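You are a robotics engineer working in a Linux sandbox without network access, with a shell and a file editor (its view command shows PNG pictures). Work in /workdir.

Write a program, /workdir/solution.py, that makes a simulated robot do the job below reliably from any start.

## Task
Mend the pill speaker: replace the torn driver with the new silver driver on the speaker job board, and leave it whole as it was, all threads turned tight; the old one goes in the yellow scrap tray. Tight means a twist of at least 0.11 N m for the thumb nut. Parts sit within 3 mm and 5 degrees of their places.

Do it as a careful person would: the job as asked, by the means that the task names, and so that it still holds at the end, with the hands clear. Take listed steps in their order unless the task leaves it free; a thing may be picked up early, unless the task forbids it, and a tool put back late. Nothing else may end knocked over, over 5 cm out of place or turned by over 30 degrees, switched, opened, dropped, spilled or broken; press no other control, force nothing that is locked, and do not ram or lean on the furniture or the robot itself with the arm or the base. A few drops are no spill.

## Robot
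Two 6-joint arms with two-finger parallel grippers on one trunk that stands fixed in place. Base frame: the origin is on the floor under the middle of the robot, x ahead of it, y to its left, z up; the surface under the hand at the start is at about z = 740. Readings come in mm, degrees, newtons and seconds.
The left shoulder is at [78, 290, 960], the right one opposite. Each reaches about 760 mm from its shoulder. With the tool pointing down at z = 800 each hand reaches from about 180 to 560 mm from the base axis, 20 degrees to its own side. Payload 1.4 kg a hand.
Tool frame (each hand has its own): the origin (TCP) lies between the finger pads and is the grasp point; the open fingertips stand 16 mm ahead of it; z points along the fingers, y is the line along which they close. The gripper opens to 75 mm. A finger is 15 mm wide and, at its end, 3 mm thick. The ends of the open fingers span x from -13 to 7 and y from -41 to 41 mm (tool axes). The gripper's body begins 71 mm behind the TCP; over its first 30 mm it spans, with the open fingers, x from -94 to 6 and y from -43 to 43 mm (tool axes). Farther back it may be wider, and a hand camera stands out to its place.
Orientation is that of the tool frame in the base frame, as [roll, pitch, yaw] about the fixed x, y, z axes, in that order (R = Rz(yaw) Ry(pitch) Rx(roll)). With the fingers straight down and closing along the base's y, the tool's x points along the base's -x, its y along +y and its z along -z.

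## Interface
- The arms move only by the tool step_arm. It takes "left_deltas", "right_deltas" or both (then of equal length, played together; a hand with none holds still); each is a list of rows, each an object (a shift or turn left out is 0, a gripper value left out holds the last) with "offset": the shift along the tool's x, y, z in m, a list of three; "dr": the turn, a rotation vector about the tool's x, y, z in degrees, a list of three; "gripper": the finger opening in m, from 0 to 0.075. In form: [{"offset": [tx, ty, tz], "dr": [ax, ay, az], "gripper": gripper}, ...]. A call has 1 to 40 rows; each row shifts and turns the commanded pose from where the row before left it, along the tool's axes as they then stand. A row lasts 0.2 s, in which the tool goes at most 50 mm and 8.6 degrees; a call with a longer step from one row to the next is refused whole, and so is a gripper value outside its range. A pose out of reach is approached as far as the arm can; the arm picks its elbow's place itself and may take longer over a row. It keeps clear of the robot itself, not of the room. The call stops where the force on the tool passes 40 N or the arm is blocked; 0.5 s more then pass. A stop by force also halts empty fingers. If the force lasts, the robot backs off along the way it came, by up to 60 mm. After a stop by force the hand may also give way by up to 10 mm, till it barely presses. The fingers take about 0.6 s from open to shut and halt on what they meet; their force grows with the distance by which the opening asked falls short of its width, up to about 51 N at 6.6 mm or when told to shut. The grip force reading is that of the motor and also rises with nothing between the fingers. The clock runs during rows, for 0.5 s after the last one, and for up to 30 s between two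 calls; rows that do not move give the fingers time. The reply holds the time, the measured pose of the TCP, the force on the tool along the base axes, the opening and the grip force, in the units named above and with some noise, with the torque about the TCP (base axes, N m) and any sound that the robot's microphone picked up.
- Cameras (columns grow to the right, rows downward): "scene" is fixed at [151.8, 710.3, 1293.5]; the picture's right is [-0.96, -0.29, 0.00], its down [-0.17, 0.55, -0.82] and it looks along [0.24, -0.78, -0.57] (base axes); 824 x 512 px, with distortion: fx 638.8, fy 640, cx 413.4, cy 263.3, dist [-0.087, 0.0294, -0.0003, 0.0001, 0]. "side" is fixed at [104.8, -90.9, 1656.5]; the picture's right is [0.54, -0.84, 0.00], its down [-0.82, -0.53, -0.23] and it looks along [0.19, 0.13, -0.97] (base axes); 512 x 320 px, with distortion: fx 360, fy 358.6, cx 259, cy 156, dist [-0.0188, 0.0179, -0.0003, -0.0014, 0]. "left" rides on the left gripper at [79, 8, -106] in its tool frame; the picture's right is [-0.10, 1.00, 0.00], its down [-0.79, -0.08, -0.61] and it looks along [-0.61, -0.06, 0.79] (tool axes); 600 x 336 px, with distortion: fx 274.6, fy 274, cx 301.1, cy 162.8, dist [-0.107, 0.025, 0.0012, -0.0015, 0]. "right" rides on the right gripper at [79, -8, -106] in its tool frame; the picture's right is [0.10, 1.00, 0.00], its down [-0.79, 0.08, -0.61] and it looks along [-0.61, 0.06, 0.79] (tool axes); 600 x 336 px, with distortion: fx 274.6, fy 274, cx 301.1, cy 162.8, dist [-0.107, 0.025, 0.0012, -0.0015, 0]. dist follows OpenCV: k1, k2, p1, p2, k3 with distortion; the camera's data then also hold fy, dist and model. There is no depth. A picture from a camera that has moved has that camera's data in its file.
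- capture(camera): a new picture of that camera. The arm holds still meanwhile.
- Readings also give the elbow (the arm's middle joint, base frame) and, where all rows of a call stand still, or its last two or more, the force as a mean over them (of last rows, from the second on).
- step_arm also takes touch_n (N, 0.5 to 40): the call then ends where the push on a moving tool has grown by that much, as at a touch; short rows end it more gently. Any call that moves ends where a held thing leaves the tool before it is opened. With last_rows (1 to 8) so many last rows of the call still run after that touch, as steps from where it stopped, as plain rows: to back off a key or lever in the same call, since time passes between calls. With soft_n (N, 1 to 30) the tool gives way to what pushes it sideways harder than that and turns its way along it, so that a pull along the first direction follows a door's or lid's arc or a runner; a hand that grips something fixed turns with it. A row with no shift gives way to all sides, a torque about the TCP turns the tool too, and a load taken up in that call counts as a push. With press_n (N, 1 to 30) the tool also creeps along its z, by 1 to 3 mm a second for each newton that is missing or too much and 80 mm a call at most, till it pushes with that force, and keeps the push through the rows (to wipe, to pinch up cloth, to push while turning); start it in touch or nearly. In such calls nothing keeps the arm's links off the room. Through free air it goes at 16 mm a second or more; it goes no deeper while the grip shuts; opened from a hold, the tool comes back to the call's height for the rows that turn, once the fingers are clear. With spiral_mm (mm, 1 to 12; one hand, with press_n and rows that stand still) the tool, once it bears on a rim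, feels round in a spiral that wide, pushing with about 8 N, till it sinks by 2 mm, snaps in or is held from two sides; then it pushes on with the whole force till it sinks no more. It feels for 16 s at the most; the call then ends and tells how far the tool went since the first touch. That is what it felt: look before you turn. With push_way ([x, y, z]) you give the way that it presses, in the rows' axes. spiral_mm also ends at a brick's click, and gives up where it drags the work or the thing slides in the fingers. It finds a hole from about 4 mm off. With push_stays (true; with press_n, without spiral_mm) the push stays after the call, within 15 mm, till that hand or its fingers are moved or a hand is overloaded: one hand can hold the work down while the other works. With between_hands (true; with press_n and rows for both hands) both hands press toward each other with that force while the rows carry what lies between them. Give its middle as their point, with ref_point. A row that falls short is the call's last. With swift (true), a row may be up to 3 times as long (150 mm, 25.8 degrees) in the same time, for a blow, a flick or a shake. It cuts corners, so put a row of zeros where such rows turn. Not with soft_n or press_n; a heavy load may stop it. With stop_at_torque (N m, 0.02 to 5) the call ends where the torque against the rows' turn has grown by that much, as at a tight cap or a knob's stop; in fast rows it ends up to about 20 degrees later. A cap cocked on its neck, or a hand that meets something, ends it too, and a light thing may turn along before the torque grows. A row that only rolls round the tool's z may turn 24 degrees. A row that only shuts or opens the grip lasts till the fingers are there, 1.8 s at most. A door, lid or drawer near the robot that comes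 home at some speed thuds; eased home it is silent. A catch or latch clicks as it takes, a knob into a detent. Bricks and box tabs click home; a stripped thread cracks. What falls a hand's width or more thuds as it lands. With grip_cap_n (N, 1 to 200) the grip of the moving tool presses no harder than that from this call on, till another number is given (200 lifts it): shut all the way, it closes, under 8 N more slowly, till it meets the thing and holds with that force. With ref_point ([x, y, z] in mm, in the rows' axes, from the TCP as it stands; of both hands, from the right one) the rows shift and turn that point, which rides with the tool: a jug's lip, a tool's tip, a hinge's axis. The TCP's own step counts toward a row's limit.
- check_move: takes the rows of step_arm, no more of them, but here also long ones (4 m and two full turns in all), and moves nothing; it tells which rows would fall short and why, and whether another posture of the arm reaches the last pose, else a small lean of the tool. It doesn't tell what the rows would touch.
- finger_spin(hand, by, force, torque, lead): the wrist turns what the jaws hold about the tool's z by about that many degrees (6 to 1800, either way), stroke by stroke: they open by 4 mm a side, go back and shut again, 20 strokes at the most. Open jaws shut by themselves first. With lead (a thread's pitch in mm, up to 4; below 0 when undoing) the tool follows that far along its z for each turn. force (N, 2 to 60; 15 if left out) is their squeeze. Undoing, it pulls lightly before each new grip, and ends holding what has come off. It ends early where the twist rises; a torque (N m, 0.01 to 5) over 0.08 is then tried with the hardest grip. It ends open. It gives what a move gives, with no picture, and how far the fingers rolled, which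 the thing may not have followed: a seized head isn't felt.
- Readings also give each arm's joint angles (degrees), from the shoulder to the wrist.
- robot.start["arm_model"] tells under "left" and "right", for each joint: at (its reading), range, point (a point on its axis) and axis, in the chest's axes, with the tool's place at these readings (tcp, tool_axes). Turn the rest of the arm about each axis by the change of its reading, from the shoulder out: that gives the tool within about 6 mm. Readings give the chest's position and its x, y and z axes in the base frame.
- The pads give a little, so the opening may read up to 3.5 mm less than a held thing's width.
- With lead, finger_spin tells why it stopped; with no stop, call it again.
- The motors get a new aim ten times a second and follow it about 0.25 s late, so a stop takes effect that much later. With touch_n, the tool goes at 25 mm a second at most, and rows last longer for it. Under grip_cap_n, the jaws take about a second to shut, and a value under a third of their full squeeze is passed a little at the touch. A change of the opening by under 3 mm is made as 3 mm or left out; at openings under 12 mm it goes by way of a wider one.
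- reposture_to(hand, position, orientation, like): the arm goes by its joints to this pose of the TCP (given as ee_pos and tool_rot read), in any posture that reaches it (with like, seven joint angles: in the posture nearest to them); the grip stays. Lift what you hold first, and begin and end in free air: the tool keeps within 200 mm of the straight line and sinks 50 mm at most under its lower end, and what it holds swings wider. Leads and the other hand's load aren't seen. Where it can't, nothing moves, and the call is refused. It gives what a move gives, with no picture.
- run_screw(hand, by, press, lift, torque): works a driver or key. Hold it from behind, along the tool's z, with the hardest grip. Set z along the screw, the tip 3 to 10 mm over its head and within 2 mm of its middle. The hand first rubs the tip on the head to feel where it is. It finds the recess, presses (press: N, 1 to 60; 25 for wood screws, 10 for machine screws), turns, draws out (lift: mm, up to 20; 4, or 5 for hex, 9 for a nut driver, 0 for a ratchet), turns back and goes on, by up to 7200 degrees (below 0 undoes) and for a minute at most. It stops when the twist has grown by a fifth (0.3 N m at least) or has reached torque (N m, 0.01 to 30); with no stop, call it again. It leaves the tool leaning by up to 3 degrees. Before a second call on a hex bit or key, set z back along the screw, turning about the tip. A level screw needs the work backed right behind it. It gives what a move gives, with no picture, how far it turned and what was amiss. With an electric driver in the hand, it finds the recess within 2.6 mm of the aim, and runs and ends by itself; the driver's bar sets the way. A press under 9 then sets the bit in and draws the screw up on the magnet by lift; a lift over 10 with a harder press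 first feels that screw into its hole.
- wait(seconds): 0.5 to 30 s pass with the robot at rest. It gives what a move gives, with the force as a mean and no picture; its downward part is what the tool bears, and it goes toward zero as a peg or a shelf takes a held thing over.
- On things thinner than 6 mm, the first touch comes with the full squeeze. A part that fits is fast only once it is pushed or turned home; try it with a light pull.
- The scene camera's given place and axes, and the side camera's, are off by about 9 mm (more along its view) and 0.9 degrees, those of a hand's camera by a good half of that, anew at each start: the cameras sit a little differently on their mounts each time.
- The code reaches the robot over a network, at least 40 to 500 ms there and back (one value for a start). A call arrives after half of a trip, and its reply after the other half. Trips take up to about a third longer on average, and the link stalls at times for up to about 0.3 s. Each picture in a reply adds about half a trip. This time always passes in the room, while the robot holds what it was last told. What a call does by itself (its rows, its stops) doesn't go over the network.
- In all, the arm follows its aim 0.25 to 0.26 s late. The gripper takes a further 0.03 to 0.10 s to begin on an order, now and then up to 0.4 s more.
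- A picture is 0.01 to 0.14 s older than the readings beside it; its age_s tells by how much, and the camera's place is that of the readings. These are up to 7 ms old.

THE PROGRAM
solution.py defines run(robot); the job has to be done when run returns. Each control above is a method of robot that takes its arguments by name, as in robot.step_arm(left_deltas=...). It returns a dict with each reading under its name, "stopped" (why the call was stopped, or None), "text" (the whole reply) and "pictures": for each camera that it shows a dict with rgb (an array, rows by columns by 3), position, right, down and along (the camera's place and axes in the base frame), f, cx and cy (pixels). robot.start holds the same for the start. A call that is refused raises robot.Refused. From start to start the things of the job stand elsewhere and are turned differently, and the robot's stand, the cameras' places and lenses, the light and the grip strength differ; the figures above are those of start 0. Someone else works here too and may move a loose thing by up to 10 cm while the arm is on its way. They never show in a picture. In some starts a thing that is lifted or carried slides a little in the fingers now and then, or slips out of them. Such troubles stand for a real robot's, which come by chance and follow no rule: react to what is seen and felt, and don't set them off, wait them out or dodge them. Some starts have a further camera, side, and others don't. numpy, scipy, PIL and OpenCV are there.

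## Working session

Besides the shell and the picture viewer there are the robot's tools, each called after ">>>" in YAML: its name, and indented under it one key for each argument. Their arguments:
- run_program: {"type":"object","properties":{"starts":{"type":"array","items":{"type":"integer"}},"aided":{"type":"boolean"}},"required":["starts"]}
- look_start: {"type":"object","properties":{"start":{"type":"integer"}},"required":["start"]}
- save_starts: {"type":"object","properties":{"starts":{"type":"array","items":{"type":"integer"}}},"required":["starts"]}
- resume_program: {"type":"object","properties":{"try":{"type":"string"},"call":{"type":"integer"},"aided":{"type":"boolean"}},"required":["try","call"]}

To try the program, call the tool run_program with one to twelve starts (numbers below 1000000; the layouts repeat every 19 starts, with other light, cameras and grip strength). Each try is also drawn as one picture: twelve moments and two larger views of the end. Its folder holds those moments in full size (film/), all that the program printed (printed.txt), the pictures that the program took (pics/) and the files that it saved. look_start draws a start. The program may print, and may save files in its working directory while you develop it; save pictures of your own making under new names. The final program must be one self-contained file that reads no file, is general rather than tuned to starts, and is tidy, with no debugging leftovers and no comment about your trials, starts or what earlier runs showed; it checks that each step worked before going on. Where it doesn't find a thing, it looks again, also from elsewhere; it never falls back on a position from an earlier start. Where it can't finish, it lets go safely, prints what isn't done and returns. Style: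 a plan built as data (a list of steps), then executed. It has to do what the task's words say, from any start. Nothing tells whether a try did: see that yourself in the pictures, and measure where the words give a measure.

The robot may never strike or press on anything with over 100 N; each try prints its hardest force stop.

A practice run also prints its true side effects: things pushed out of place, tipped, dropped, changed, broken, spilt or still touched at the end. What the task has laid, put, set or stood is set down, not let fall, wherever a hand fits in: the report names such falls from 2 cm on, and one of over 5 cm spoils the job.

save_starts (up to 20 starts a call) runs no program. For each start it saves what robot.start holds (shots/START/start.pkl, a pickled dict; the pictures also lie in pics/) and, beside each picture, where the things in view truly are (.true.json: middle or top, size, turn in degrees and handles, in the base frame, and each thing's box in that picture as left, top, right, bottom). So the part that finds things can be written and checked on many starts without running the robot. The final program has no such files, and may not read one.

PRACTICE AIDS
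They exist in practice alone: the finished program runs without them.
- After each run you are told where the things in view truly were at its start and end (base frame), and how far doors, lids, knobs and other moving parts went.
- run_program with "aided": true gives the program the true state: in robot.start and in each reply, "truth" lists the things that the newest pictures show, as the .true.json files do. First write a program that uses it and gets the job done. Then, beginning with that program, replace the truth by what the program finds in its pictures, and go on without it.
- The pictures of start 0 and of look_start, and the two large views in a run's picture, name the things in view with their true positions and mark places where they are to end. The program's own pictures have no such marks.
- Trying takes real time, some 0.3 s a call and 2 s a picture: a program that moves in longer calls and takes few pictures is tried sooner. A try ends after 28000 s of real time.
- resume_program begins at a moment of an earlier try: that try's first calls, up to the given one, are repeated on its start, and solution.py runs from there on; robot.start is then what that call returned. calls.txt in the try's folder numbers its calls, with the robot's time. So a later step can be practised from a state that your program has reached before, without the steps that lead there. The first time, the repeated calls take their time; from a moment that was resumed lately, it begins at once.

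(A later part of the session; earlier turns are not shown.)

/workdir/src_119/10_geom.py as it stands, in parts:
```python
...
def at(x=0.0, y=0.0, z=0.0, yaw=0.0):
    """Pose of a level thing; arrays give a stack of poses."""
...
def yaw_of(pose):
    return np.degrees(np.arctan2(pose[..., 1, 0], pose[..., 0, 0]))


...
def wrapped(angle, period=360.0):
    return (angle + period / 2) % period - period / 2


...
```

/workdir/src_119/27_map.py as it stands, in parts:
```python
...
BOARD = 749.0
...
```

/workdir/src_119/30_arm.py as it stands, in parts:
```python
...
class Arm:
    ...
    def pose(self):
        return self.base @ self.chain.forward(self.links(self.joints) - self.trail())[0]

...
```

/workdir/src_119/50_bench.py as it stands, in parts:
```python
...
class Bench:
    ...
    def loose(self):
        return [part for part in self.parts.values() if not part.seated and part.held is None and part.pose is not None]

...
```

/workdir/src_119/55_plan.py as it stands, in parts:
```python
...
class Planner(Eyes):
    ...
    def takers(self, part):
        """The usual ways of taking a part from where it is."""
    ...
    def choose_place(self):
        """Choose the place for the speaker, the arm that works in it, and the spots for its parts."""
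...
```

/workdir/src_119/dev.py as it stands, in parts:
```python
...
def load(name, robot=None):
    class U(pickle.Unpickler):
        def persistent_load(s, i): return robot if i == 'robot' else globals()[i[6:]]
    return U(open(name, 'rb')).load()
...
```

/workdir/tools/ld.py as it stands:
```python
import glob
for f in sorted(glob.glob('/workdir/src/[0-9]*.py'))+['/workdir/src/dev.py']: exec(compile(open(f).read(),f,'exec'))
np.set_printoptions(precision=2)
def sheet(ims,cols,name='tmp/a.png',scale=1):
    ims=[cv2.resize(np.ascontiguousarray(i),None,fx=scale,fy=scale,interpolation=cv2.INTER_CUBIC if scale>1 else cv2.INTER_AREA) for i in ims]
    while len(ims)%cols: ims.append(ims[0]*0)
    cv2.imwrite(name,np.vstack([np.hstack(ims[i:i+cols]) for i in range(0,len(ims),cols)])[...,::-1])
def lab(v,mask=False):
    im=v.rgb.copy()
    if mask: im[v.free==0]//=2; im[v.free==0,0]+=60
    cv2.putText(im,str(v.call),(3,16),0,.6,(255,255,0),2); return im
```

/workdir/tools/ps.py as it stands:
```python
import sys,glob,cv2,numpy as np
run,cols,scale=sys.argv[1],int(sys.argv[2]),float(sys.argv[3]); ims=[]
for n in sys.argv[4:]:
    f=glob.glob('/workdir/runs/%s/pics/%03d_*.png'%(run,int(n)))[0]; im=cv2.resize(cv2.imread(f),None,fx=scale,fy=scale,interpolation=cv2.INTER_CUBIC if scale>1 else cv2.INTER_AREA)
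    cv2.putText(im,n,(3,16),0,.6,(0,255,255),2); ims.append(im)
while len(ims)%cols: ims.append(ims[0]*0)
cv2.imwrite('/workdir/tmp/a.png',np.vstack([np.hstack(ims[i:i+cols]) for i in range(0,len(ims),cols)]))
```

```bash
cd /workdir && cmp solution.py final_119.py && echo same
ls runs/119_start130/pics | grep png | tail -125 | tr '\n' ' ' | sed 's/_left.png/l/g; s/_right.png/r/g'
```

```text
same
096l 100r 102r 105r 109l 111l 114l 116l 119l 121l 123l 125l 127l 131r 133r 135r 137r 139r 143l 185r 193r 197l 199l 203l 207l 210l 214l 217l 220l 224l 227l 230l 234l 236l 238l 239l 242l 249l 251l 253l 257l 261l 264l 267l 271l 274l 277l 280l 284l 287l 289l 295l 298l 300l 302l 304l 306l 308l 310l 312l 314l 317l 320r 322r 324r 326r 328r 334l 336l 339l 341l 343l 345l 347l 349l 351l 353l 356r 359r 361r 363r 365r 371l 373l 375l 377l 379l 381l 384l 386l 388l 391r 393r 395r 397r 399r 405l 407l 410l 412l 414l 416l 418l 420l 422l 424l 427r 429r 431r 433r 436r 442l 444l 446l 448l 450l 452l 454l 456l 458l 461r 464r 466r 468r 470r 
```

View /workdir/runs/119_start130/film.png

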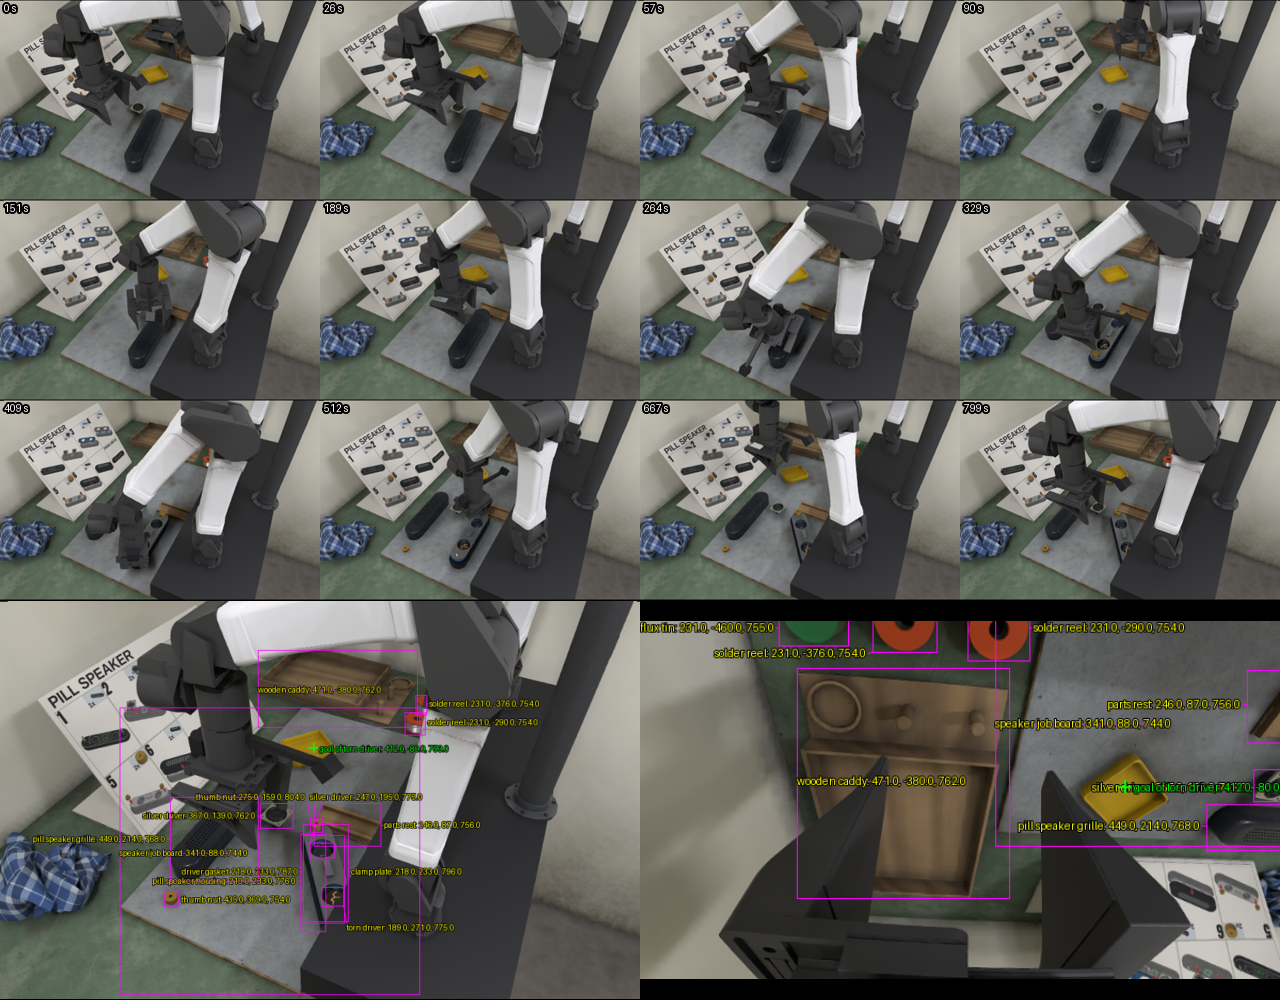

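```bash
cd /workdir && python tools/ps.py 119_start130 4 0.58 253 274 277 280 284 287 289 295; grep -n "def search" -A22 src/52_eyes.py
```

```text
336:    def search(self, part):
337-        """Look for a part from several sides till two clear finds agree; the place where it was last counts as one."""
338-        clear, finds, views = [part.pose], [], []
339-        for view in self.views_round(part):
340-            pose, score = self.spot_in(view, part, part.pose)
341-            if score > (0.45 if part.round else 0.22):
342-                if any(norm(gap(find, pose)[:3]) < 8 and tilt_of(inv(find) @ pose) < 10 for find in clear):
343-                    break
344-                clear.append(pose)
345-            finds.append((pose, score))
346-            views.append(view)
347-        else:
348-            pose = self.borne_out(part, finds, views)
349-            if pose is None and "driver" in part.name:
350-                pose = self.borne_out(part, [find for view in views for find in self.spot_toppled(view, part)], views)
351-        if pose is None:
352-            return False
353-        height = placed(pose, part.hull())[:, 2].min() - BOARD
354-        on_board = part.round and height < 6 and self.inside(pose[:3, 3]) > 0
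355-        part.pose, part.seen = raised(pose, -height * on_board), True
356-        return True
357-
358-    def see_held(self, arm, fresh=False):
```

View /workdir/tmp/a.png

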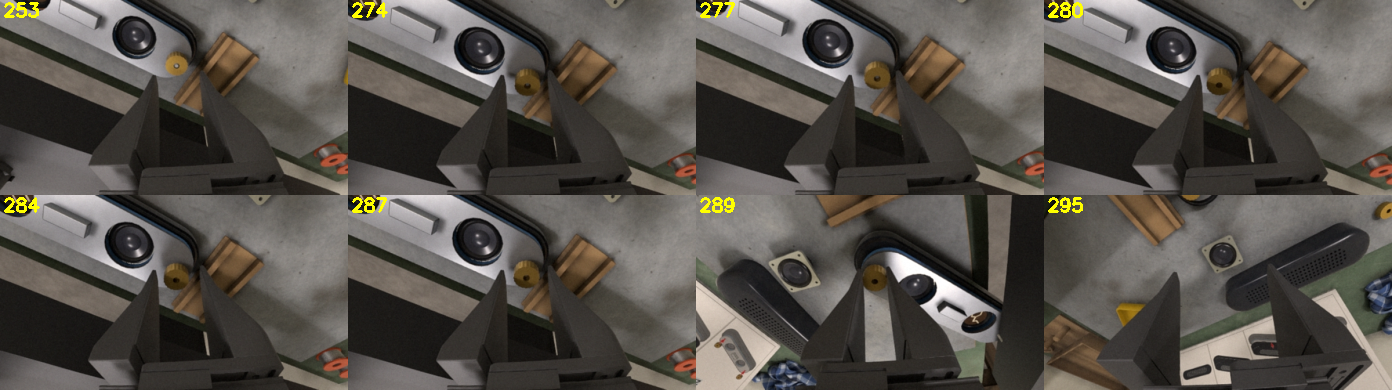

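```bash
cd /workdir && cat > tools/t81.py <<'EOF'
exec(open('/workdir/tools/ld.py').read())
import time
b=load('/workdir/runs/096_start92/s06.pkl')
print('place',b.speaker.pose[:2,3],yaw_of(b.speaker.pose),[(p.name,p.pose[:2,3]) for p in b.loose()])
y=yaw_of(b.speaker.pose)
b.speaker.pose=at(219,233,BOARD,y+wrapped(-53-y,180))
for s in (0,35,-35,55,-55,70,-70):
    b.speaker.back=s
    print(s,{k:round(w.ease,1) for k,w in b.takers(b.speaker).items()},end=' ')
    try:
        p=b.choose_place(); print(p[:2,3],yaw_of(p),b.worker.side)
    except Trouble as t: print(t)
EOF
python tools/t81.py
python - <<'EOF'
import cv2,glob,numpy as np,re
ims=[]
for s in [122,123,124,125,126,127,128,129,131,132,133]:
    fs=sorted(glob.glob('/workdir/runs/119_start%d/pics/*.png'%s)); ns=[int(f.split('/')[-1][:3]) for f in fs]
    big=[i for i in range(1,len(ns)) if ns[i]-ns[i-1]>=10]
    # picture after the last tightening = the long gap before the one for pressing the grille
    i=big[-2]
    im=cv2.imread(fs[i])[:250,60:540]; cv2.putText(im:=np.ascontiguousarray(im),'%d:%d'%(s,ns[i]),(3,16),0,.6,(0,255,255),2); ims.append(im)
ims.append(ims[0]*0)
cv2.imwrite('/workdir/tmp/a.png',np.vstack([np.hstack(ims[i:i+3]) for i in range(0,12,3)]))
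EOF
```

```text
place [443.48 180.22] 89.33561030821262 [('speaker', array([443.48, 180.22])), ('grille', array([312.49, -28.55])), ('first nut', array([433.17, 360.65])), ('new driver', array([366.09, 143.77])), ('tray', array([407.93, -78.5 ]))]
0 {} there is no room to work on the speaker
35 {} there is no room to work on the speaker
-35 {} there is no room to work on the speaker
55 {} there is no room to work on the speaker
-55 {} there is no room to work on the speaker
70 {('right', 0, 28): np.float64(-5.1)} [328.5 239.5] 59.99999999999999 left
-70 {} there is no room to work on the speaker
```

View /workdir/tmp/a.png

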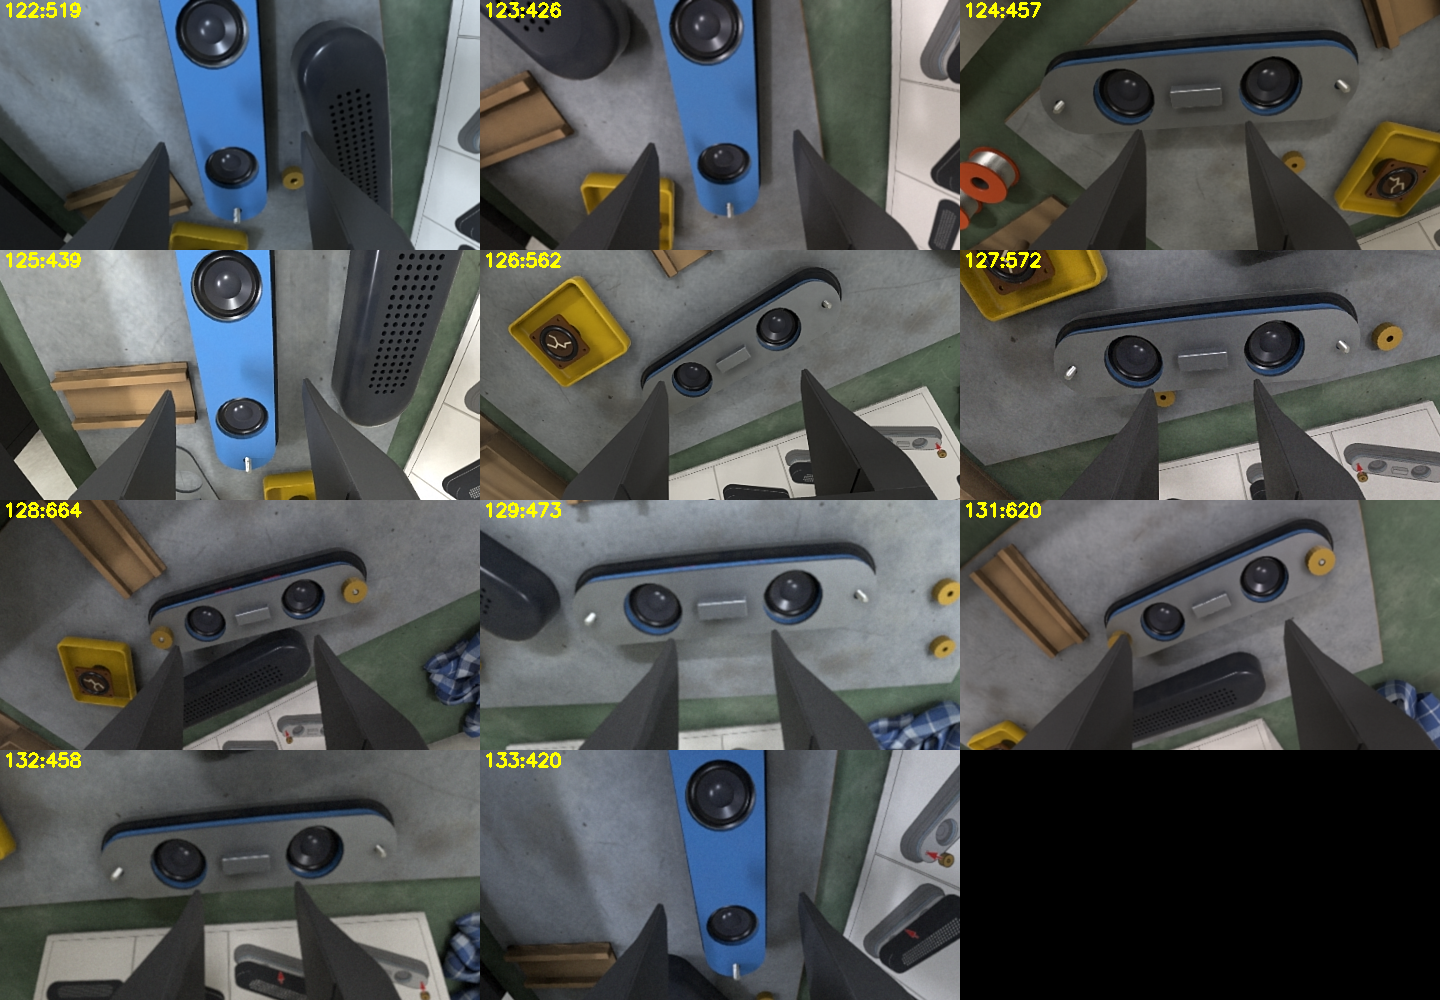

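```bash
cd /workdir && cmp solution.py final_119.py && echo same && wc -l solution.py && python -m py_compile solution.py && echo compiles && grep -nE "open\(|np\.load|pickle|imwrite|imread|truth|\.save\(" solution.py | head; cat tools/ps.py; ls -d */119_* 2>/dev/null | head -20; ls
```

```text
same
2277 solution.py
compiles
import sys,glob,cv2,numpy as np
run,cols,scale=sys.argv[1],int(sys.argv[2]),float(sys.argv[3]); ims=[]
for n in sys.argv[4:]:
    f=glob.glob('/workdir/runs/%s/pics/%03d_*.png'%(run,int(n)))[0]; im=cv2.resize(cv2.imread(f),None,fx=scale,fy=scale,interpolation=cv2.INTER_CUBIC if scale>1 else cv2.INTER_AREA)
    cv2.putText(im,n,(3,16),0,.6,(0,255,255),2); ims.append(im)
while len(ims)%cols: ims.append(ims[0]*0)
cv2.imwrite('/workdir/tmp/a.png',np.vstack([np.hstack(ims[i:i+cols]) for i in range(0,len(ims),cols)]))
runs/119_start122
runs/119_start123
runs/119_start124
runs/119_start125
runs/119_start126
runs/119_start127
runs/119_start128
runs/119_start129
runs/119_start130
runs/119_start131
runs/119_start132
runs/119_start133
__pycache__
exp
final_101.py
final_116.py
final_119.py
old
pics
runs
shots
solution.py
src
src_067
src_075
src_081
src_087
src_095
src_096
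src_101
src_116
src_119
start0
tmp
tools
```

```bash
cd /workdir && grep -nE "#|\"\"\"" solution.py | grep -iE "start [0-9]|trial|tried|earlier run|debug|todo|xxx|batch" | head; tail -90 solution.py
```

```text
712:        """Whether the joints are near their aim. If not, and the goal is close, it is tried once more."""
2117:    """The steps. Each goes on from whatever state it finds, so that it can be tried again."""
        places, _ = self.spots(speaker, blocks)
        places = np.vstack([self.origin[None], places[effort(self.origin, places) < 1.5]])
        free = self.room(placed_all(places, speaker.spine()[0]), blocks) > 32
        costs = effort(self.origin, places) + 9 * ~(free & (self.carries(places)[1] > -10))
        if effort(self.origin, speaker.pose[None])[0] > costs.min() + 0.3:
            self.carry_speaker(places[costs.argmin()])
        miss = gap(self.origin, speaker.pose)
        if norm(miss[:2]) > 48 or abs(miss[5]) > 28:
            raise Trouble("the speaker isn't back at its place")

    def stand_clear(self):
        for arm in self.arms:
            self.park(arm)

    def free_hands(self):
        """Set down what the hands still hold, and take them off the work."""
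        for arm in self.arms:
            part = arm.part
            arm.load[:] = 0
            arm.reset()
            if part is not None:
                arm.grip(0, part.force)
                if arm.width < part.across - 6:
                    part.pose, part.held, arm.part = self.where(part), None, None
                else:
                    arm.load[2] = part.weight
            elif not arm.parked:
                arm.grip(min(75, arm.width + 14))
        for arm in self.arms:
            if arm.pose[2, 3] < GRILLE_TOP + 25:
                arm.rise(25 if arm.part else GRILLE_TOP + 30 - arm.pose[2, 3], free=False)
        for arm in self.arms:
            if arm.part is not None:
                self.set_aside(arm)

    def regroup(self):
        """After a trouble: free the hands, and see anew where everything is."""
        self.free_hands()
        if self.origin is not None:
            for part in reversed(self.loose()):
                if part is not self.tray and self.search(part) and part.seat is not None and part.edges and not part.round:
                    part.seated = self.sits(part)
            self.survey()

    def attempt(self, action, *arguments, tries=6):
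        for count in range(tries):
            try:
                if count:
                    self.regroup()
                action(self, *arguments)
                return True
            except (Trouble, self.robot.Refused, ValueError, cv2.error) as trouble:
                print(f"    trouble: {trouble}")
        return False


PLAN = [
    ("find where the cameras sit on the hands", Job.learn_cameras),
    ("find the speaker", Job.find_speaker),
    ("find the board, the tray and the new driver", Job.survey),
    ("bring the speaker within reach of both arms", Job.get_ready),
    ("pull the grille off", Job.take_out, "grille"),
    ("unscrew the first thumb nut", Job.take_out, "first nut"),
    ("unscrew the second thumb nut", Job.take_out, "second nut"),
    ("take the clamp plate out", Job.take_out, "plate"),
    ("take the gasket out", Job.take_out, "gasket"),
    ("see which driver is torn", Job.tell_drivers_apart),
    ("put the torn driver into the scrap tray", Job.scrap, "torn driver"),
    ("put the new driver in", Job.put_in, "new driver"),
    ("put the gasket back", Job.put_in, "gasket"),
    ("put the clamp plate back", Job.put_in, "plate"),
    ("screw the second thumb nut tight", Job.put_in, "second nut"),
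    ("screw the first thumb nut tight", Job.put_in, "first nut"),
    ("see that the second thumb nut is still tight", Job.put_in, "second nut"),
    ("press the grille on", Job.put_in, "grille"),
    ("stand the speaker where it was", Job.put_back),
    ("take the hands clear", Job.stand_clear),
]


def run(robot):
    job = Job(robot)
    for index, (words, action, *names) in enumerate(PLAN):
        print(words)
        if not job.attempt(action, *[job.parts[name] for name in names]):
            job.attempt(Job.free_hands, tries=1)
            job.attempt(Job.stand_clear, tries=1)
            print("not done: " + "; ".join(step[0] for step in PLAN[index:]))
            return
    print("the speaker is mended")
```

```bash
cd /workdir && ls runs/119_start124 && ls runs/119_start124/pics | tail -50 | tr '\n' ' '; echo; cat runs/119_start124/printed.txt; tail -75 runs/119_start124/calls.txt | cut -c1-170
```

```text
calls.txt
film
film.png
pics
printed.txt
solution.py
559_left.json 559_left.png 562_left.json 562_left.png 565_left.json 565_left.png 569_left.json 569_left.png 572_left.json 572_left.png 576_left.json 576_left.png 580_left.json 580_left.png 582_left.json 582_left.png 590_left.json 590_left.png 592_left.json 592_left.png 594_left.json 594_left.png 600_left.json 600_left.png 608_left.json 608_left.png 610_left.json 610_left.png 612_left.json 612_left.png 615_left.json 615_left.png 618_left.json 618_left.png 620_left.json 620_left.png 627_left.json 627_left.png 640_left.json 640_left.png 642_left.json 642_left.png 646_left.json 646_left.png 649_left.json 649_left.png 652_left.json 652_left.png 658_left.json 658_left.png 
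find where the cameras sit on the hands
find the speaker
find the board, the tray and the new driver
bring the speaker within reach of both arms
pull the grille off
unscrew the first thumb nut
unscrew the second thumb nut
take the clamp plate out
take the gasket out
see which driver is torn
put the torn driver into the scrap tray
put the new driver in
put the gasket back
put the clamp plate back
screw the second thumb nut tight
screw the first thumb nut tight
see that the second thumb nut is still tight
press the grille on
stand the speaker where it was
take the hands clear
the speaker is mended
529 1230.3 s step_arm
530 1231.4 s step_arm
531 1233.3 s step_arm
532 1234.8 s step_arm
533 1236.1 s step_arm
534 1237.0 s reposture_to
535 1239.6 s step_arm
536 1239.8 s capture
537 1242.7 s step_arm
538 1242.8 s capture
539 1247.5 s step_arm
540 1247.7 s capture
541 1249.7 s step_arm
542 1251.1 s step_arm
543 1253.1 s step_arm
544 1254.4 s step_arm
545 1254.5 s capture
546 1256.1 s step_arm
547 1257.2 s step_arm
548 1259.1 s step_arm
549 1260.6 s step_arm
550 1261.8 s step_arm
551 1262.8 s reposture_to
552 1266.7 s step_arm
553 1266.8 s capture
554 1270.6 s step_arm
555 1270.8 s capture
556 1273.2 s step_arm
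557 1273.4 s capture
558 1275.8 s step_arm
559 1277.4 s step_arm
560 1277.6 s capture
561 1279.8 s step_arm
562 1285.1 s step_arm
563 1285.3 s capture
564 1289.7 s step_arm
565 1289.9 s capture
566 1292.7 s step_arm
567 1295.0 s step_arm
568 1297.2 s step_arm
569 1299.5 s step_arm
570 1301.8 s step_arm
571 1304.0 s step_arm
572 1304.2 s capture
573 1307.4 s step_arm
574 1308.7 s step_arm
575 1310.4 s step_arm
576 1312.0 s step_arm
577 1313.7 s step_arm
578 1315.4 s step_arm
579 1317.1 s step_arm
580 1318.9 s step_arm
581 1320.8 s step_arm
582 1322.7 s step_arm
583 1326.6 s step_arm
584 1326.8 s capture
585 1331.8 s step_arm
586 1332.0 s capture
587 1334.4 s step_arm
588 1336.7 s step_arm
589 1339.0 s step_arm
590 1339.2 s capture
591 1342.8 s step_arm
592 1344.4 s step_arm
593 1344.5 s capture
594 1346.5 s step_arm
595 1351.8 s step_arm
596 1351.9 s capture
597 1353.3 s step_arm
598 1355.3 s step_arm
599 1357.2 s step_arm
600 1359.9 s step_arm
601 1361.2 s step_arm
602 1361.3 s capture
603 1365.6 s step_arm
```

```bash
cd /workdir && for s in 122 124 127; do awk '{print $4}' runs/119_start$s/calls.txt | sort | uniq -c | tr '\n' ' '; ls runs/119_start$s/pics/*.png | wc -l; done; grep -n "def .*\(tight\|screw\|twist\)" solution.py; cat runs/119_start124/pics/559_left.json
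```

```text
    227 capture       6 check_move      15 reposture_to     474 step_arm 231
    184 capture       5 check_move       6 reposture_to     408 step_arm 188
    241 capture      12 check_move      10 reposture_to     495 step_arm 245
2050:    def unscrew(self, nut):
2076:    def screw(self, nut):
2096:    def tighten(self, arm, idle):
{"position": [380.2, 5.1, 924.8], "right": [-0.9353, 0.3527, -0.0277], "down": [0.2637, 0.7474, 0.6098], "along": [0.2358, 0.563, -0.7921], "f": 274.6, "cx": 301.1, "cy": 162.8, "fy": 274.0, "dist": [-0.107, 0.025, 0.0012, -0.0015, 0], "model": "radial", "age_s": 0.047}
```

```bash
cd /workdir && for s in 122 123 124 125 126 127 128 129 131 132 133; do echo "$s: $(ls runs/119_start$s/pics/*.png | xargs -n1 basename | sort -n | sed 's/_left.png/L/;s/_right.png/R/;s/_scene.png/S/;s/_side.png/D/' | tail -62 | tr '\n' ' ')"; done
```

```text
122: 524L 527L 531L 536L 545L 547L 550L 554L 558L 564L 566L 569L 572L 575L 580L 588L 591L 594L 599L 604L 609L 615L 618L 623L 629L 633L 635L 637L 646L 648L 650L 653L 656L 664L 668L 671L 675L 678L 681L 684L 687L 690L 693L 698L 702L 710L 712L 714L 719L 727L 729L 731L 734L 737L 739L 748L 760L 762L 766L 769L 772L 778L 
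123: 404L 412L 426L 428L 431L 434L 437L 446L 455L 457L 461L 464L 468L 473L 480L 483L 487L 490L 493L 496L 499L 502L 506L 510L 514L 522L 525L 529L 532L 535L 541L 545L 548L 552L 555L 558L 561L 564L 567L 570L 575L 579L 581L 589L 591L 593L 602L 604L 606L 614L 617L 619L 622L 625L 627L 633L 645L 647L 650L 654L 657L 663L 
124: 407L 409L 418L 432L 434L 436L 439L 442L 447L 457L 459L 461L 464L 467L 474L 479L 482L 485L 488L 491L 495L 498L 501L 504L 508L 513L 515L 523L 525L 528L 531L 534L 542L 547L 550L 553L 556L 559L 562L 565L 569L 572L 576L 580L 582L 590L 592L 594L 600L 608L 610L 612L 615L 618L 620L 627L 640L 642L 646L 649L 652L 658L 
125: 496R 502R 505L 511L 514L 517L 524L 533L 536L 541L 544L 547L 551L 559L 562L 565L 568L 571L 574L 577L 581L 584L 588L 592L 594L 596L 605L 607L 609L 612L 615L 621L 625L 628L 631L 635L 638L 641L 644L 647L 650L 655L 659L 661L 669L 671L 673L 678L 683L 691L 693L 699L 704L 707L 709L 717L 732L 734L 736L 740L 743L 749L 
126: 433L 435L 442L 446L 449L 455L 462L 470L 478L 482L 491L 493L 497L 500L 503L 509L 516L 520L 523L 526L 529L 532L 535L 539L 542L 546L 550L 562L 564L 566L 569L 572L 577L 581L 584L 588L 591L 594L 597L 600L 603L 606L 611L 615L 623L 627L 629L 634L 640L 648L 650L 654L 657L 660L 662L 670L 682L 684L 687L 690L 694L 700L 
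127: 604L 606L 608L 610L 612L 614L 616L 618L 621R 623R 625R 627R 629R 632L 635L 639L 642L 647L 651L 654L 657L 660L 663L 667L 670L 673L 676L 680L 684L 689L 691L 693L 701L 703L 707L 710L 713L 718L 722L 725L 729L 732L 735L 738L 741L 744L 747L 751L 756L 764L 766L 768L 773L 779L 787L 789L 791L 794L 797L 799L 808L 820L 
128: 494L 498L 501L 504L 507L 510L 513L 518L 522L 530L 532L 538L 546R 549L 551L 553L 555L 557L 559L 561L 563L 565L 567L 570R 572R 574R 576R 578R 582L 584L 587L 590L 598L 602L 605L 609L 612L 615L 618L 621L 624L 627L 632L 636L 638L 640L 648L 650L 652L 664L 666L 671L 674L 677L 679L 684L 696L 698L 700L 703L 706L 713L 
129: 424L 432L 446L 448L 450L 453L 456L 463L 473L 475L 478L 482L 485L 492L 500L 503L 506L 510L 513L 516L 519L 522L 525L 530L 534L 536L 538L 546L 548L 552L 555L 558L 565L 572L 575L 578L 582L 585L 588L 591L 594L 597L 602L 606L 608L 616L 618L 620L 625L 633L 635L 640L 643L 646L 648L 656L 668L 670L 673L 677L 680L 686L 
131: 424L 427L 430L 432L 436L 450L 452L 455L 459L 462L 467L 476L 478L 482L 485L 488L 492L 499L 503L 506L 509L 512L 515L 518L 522L 525L 529L 533L 535L 543L 545L 548L 551L 554L 559L 563L 566L 569L 573L 576L 579L 582L 585L 588L 593L 597L 605L 607L 609L 620L 622L 624L 627L 630L 633L 641L 653L 655L 657L 660L 663L 672L 
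132: 433L 437L 440L 448L 458L 460L 463L 466L 469L 477L 485L 488L 491L 494L 497L 501L 504L 507L 510L 514L 519L 521L 523L 525L 533L 535L 538L 541L 544L 549L 554L 557L 560L 563L 566L 569L 572L 576L 579L 583L 587L 589L 594L 596L 598L 606L 609L 611L 616L 624L 626L 629L 632L 635L 637L 642L 655L 657L 660L 663L 666L 672L 
133: 489L 492L 495L 498L 503L 507L 509L 517L 519L 524L 527L 530L 536L 542L 545R 548L 551R 554L 556L 558L 560L 562L 564L 568R 570R 572R 574R 576R 579L 581L 584L 587L 593L 601L 604L 607L 610L 613L 616L 619L 623L 626L 630L 634L 636L 644L 646L 648L 654L 662L 664L 670L 673L 676L 678L 682L 695L 697L 700L 703L 706L 712L 
```

```bash
cd /workdir && sed -n 2040,2116p solution.py; cat > tmp/sheet.py <<'E'
import cv2,glob,numpy as np
pick={122:714,123:593,124:594,125:673,126:629,127:768,128:652,129:620,131:609,132:611,133:648}
ims=[]
for s,n in pick.items():
    im=cv2.imread(glob.glob(f'/workdir/runs/119_start{s}/pics/{n:03d}_*.png')[0])
    cv2.putText(im,f'{s}:{n}',(3,18),0,.7,(0,255,255),2); ims.append(im)
ims.append(ims[0]*0)
cv2.imwrite('/workdir/tmp/a.png',np.vstack([np.hstack(ims[i:i+3]) for i in range(0,12,3)]))
E
python tmp/sheet.py
```

```text
                raise Trouble(f"the {nut.name} has slipped out of the fingers")
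            if arm.pose[2, 3] > here[2, 3] + 16:
                if pose is None or norm(gap(speaker.pose, pose)[:3]) > 5:
                    break
                nut.held, nut.seated, arm.part = held, False, nut
                self.see_held(arm, fresh=True)
                return True
        arm.move(here, speed=4, free=False)
        return False

    def unscrew(self, nut):
        """Turn a nut off its stud; returns the arm that holds it."""
        arm = self.worker
        self.over_nut(arm, nut, -HALF_STROKE)
        if nut.rise > THREAD:   # if it is off its thread already, turning would jam it
            arm.grip(17)
            if self.comes_off(arm, nut):
                return arm
        for _ in range(18):
            self.stroke(arm, nut, HALF_STROKE, 17)
            if nut.rise > THREAD and self.comes_off(arm, nut):
                return arm
            self.swing_back(arm, nut, -HALF_STROKE)
        raise Trouble(f"the {nut.name} doesn't come off")

    def start_nut(self, nut):
        """Fetch a nut, set it on its stud and turn it onto the thread under a light push."""
        arm = self.fetch(nut).arm
        heading = arm.bearing((self.speaker.pose @ nut.seat)[:3, 3]) + HALF_STROKE - 8
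        self.insert(arm, nut.seat @ at(z=3, yaw=heading - heading_of(self.speaker.pose @ inv(nut.held))), 7)
        arm.load[2], arm.part = -2, None
        nut.held, nut.seated, nut.rise = None, True, THREAD
        nut.begin(self.where(nut))
        self.stroke(arm, nut, -HALF_STROKE, 17, 7)
        arm.load[2] = 0

    def screw(self, nut):
        """Turn a nut down its stud till it is tight."""
        arm, idle = self.worker, [0.1]
        if nut.seated:
            self.over_nut(arm, nut, HALF_STROKE)
        else:
            self.start_nut(nut)
            self.swing_back(arm, nut, HALF_STROKE)
        for _ in range(20):
            if nut.rise > 0.95:
                self.stroke(arm, nut, -HALF_STROKE, 17)
                idle.append(arm.twist)
            else:
                arm.grip(0, 40)
                if self.stroke(arm, nut, 32 - HALF_STROKE, 0, 5, stop_at_torque=0.1) and self.tighten(arm, np.median(idle)):
                    self.let_go(arm, nut)
                    return self.search(self.speaker)
            self.swing_back(arm, nut, HALF_STROKE)
        raise Trouble(f"the {nut.name} doesn't get tight")

    def tighten(self, arm, idle):
        """Bear down and turn on in small steps; returns whether the twist came, or grew enough to turn the housing."""
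        start, yaws, tight = arm.pose, [], False
        room = HALF_STROKE + wrapped(heading_of(start) - arm.bearing(start[:3, 3]))
        arm.load[2] = -6
        for turn in np.arange(0, min(60, room - 2), 4):
            arm.send(arm.rows(arm.lead(start @ at(yaw=turn + np.array([0, 2, 4])))[1:]))
            twist = arm.twist - idle
            if 0.08 < twist < TIGHT and self.sees(arm.look(), self.speaker):
                yaws.append(yaw_of(self.speaker.pose))
            tight = twist >= TIGHT or len(yaws) > 2 and wrapped(yaws[0] - yaws[-1]) > 5
            if tight:
                break
        arm.load[2] = 0
        arm.grip(30)    # before the twist is eased, which might turn the nut back
        return tight


# ---------------------------------------------------------------- the job

class Job(Hands):
```

View /workdir/tmp/a.png

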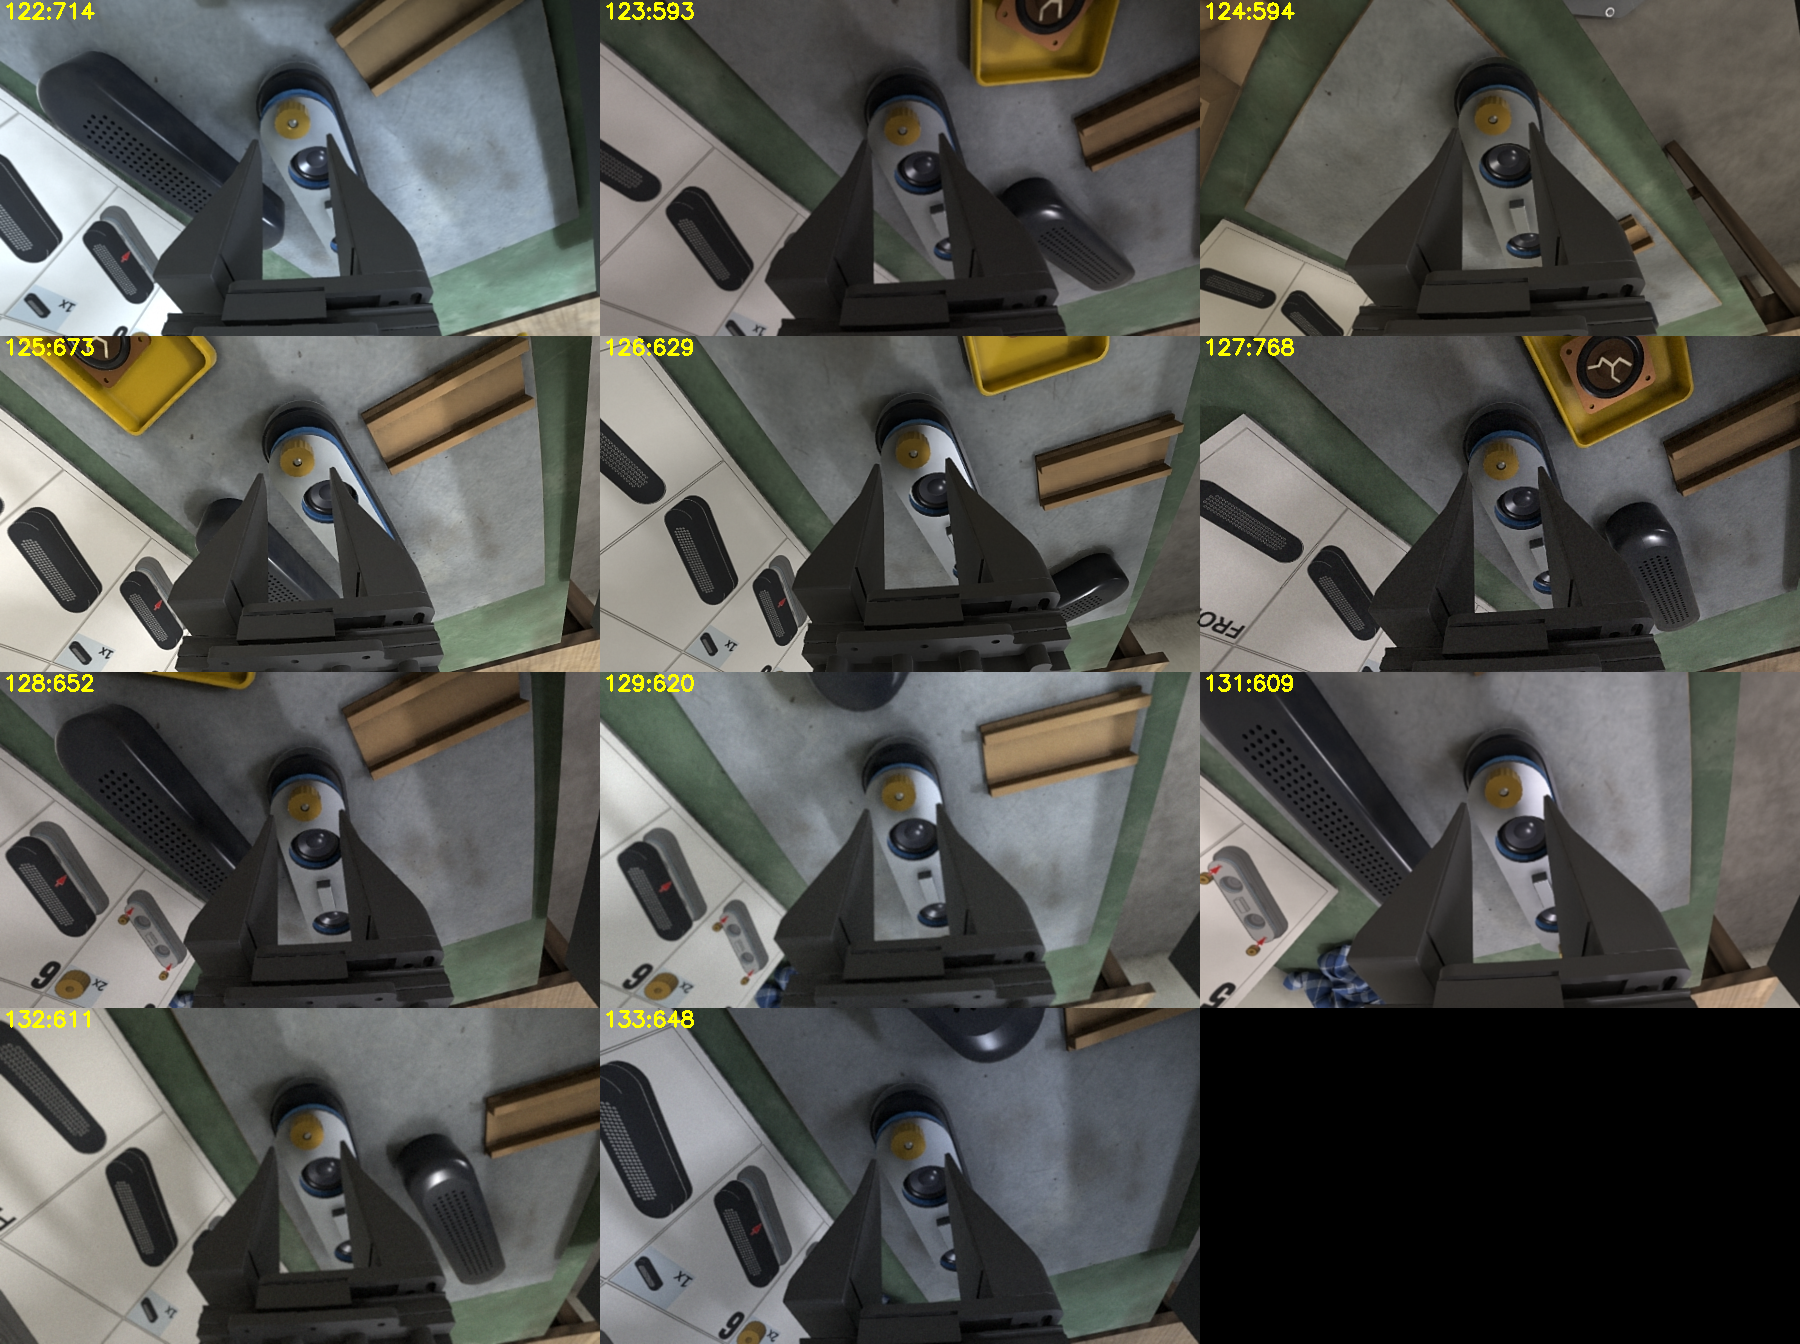

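```bash
cd /workdir && sed -i 's/^pick=.*/pick={122:698,123:575,124:576,125:655,126:611,127:751,128:632,129:602,131:593,132:594,133:630}/' tmp/sheet.py && python tmp/sheet.py && cmp solution.py final_119.py && cmp solution.py runs/119_start133/solution.py && echo unchanged
```

```text
unchanged
```

View /workdir/tmp/a.png

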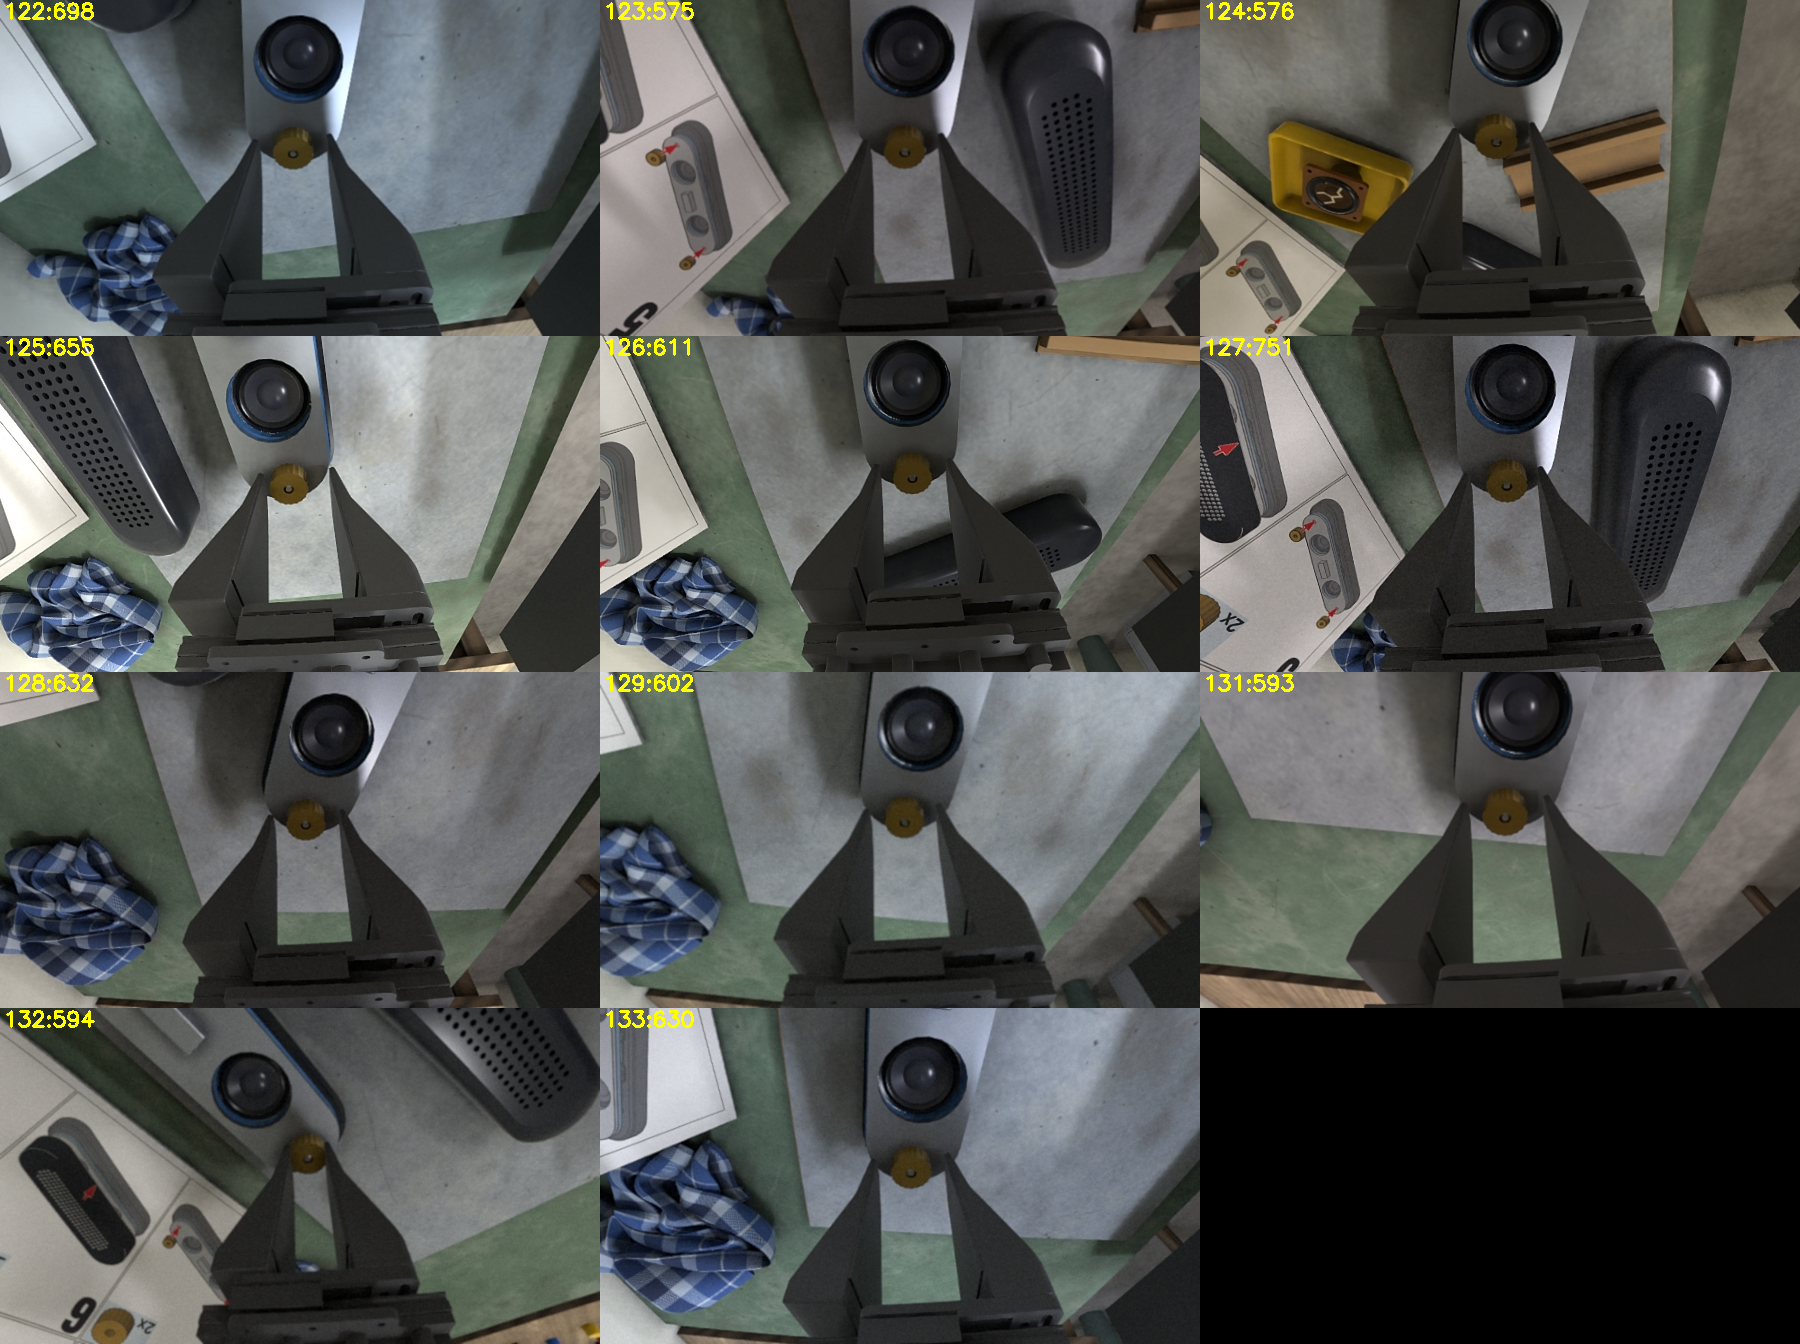

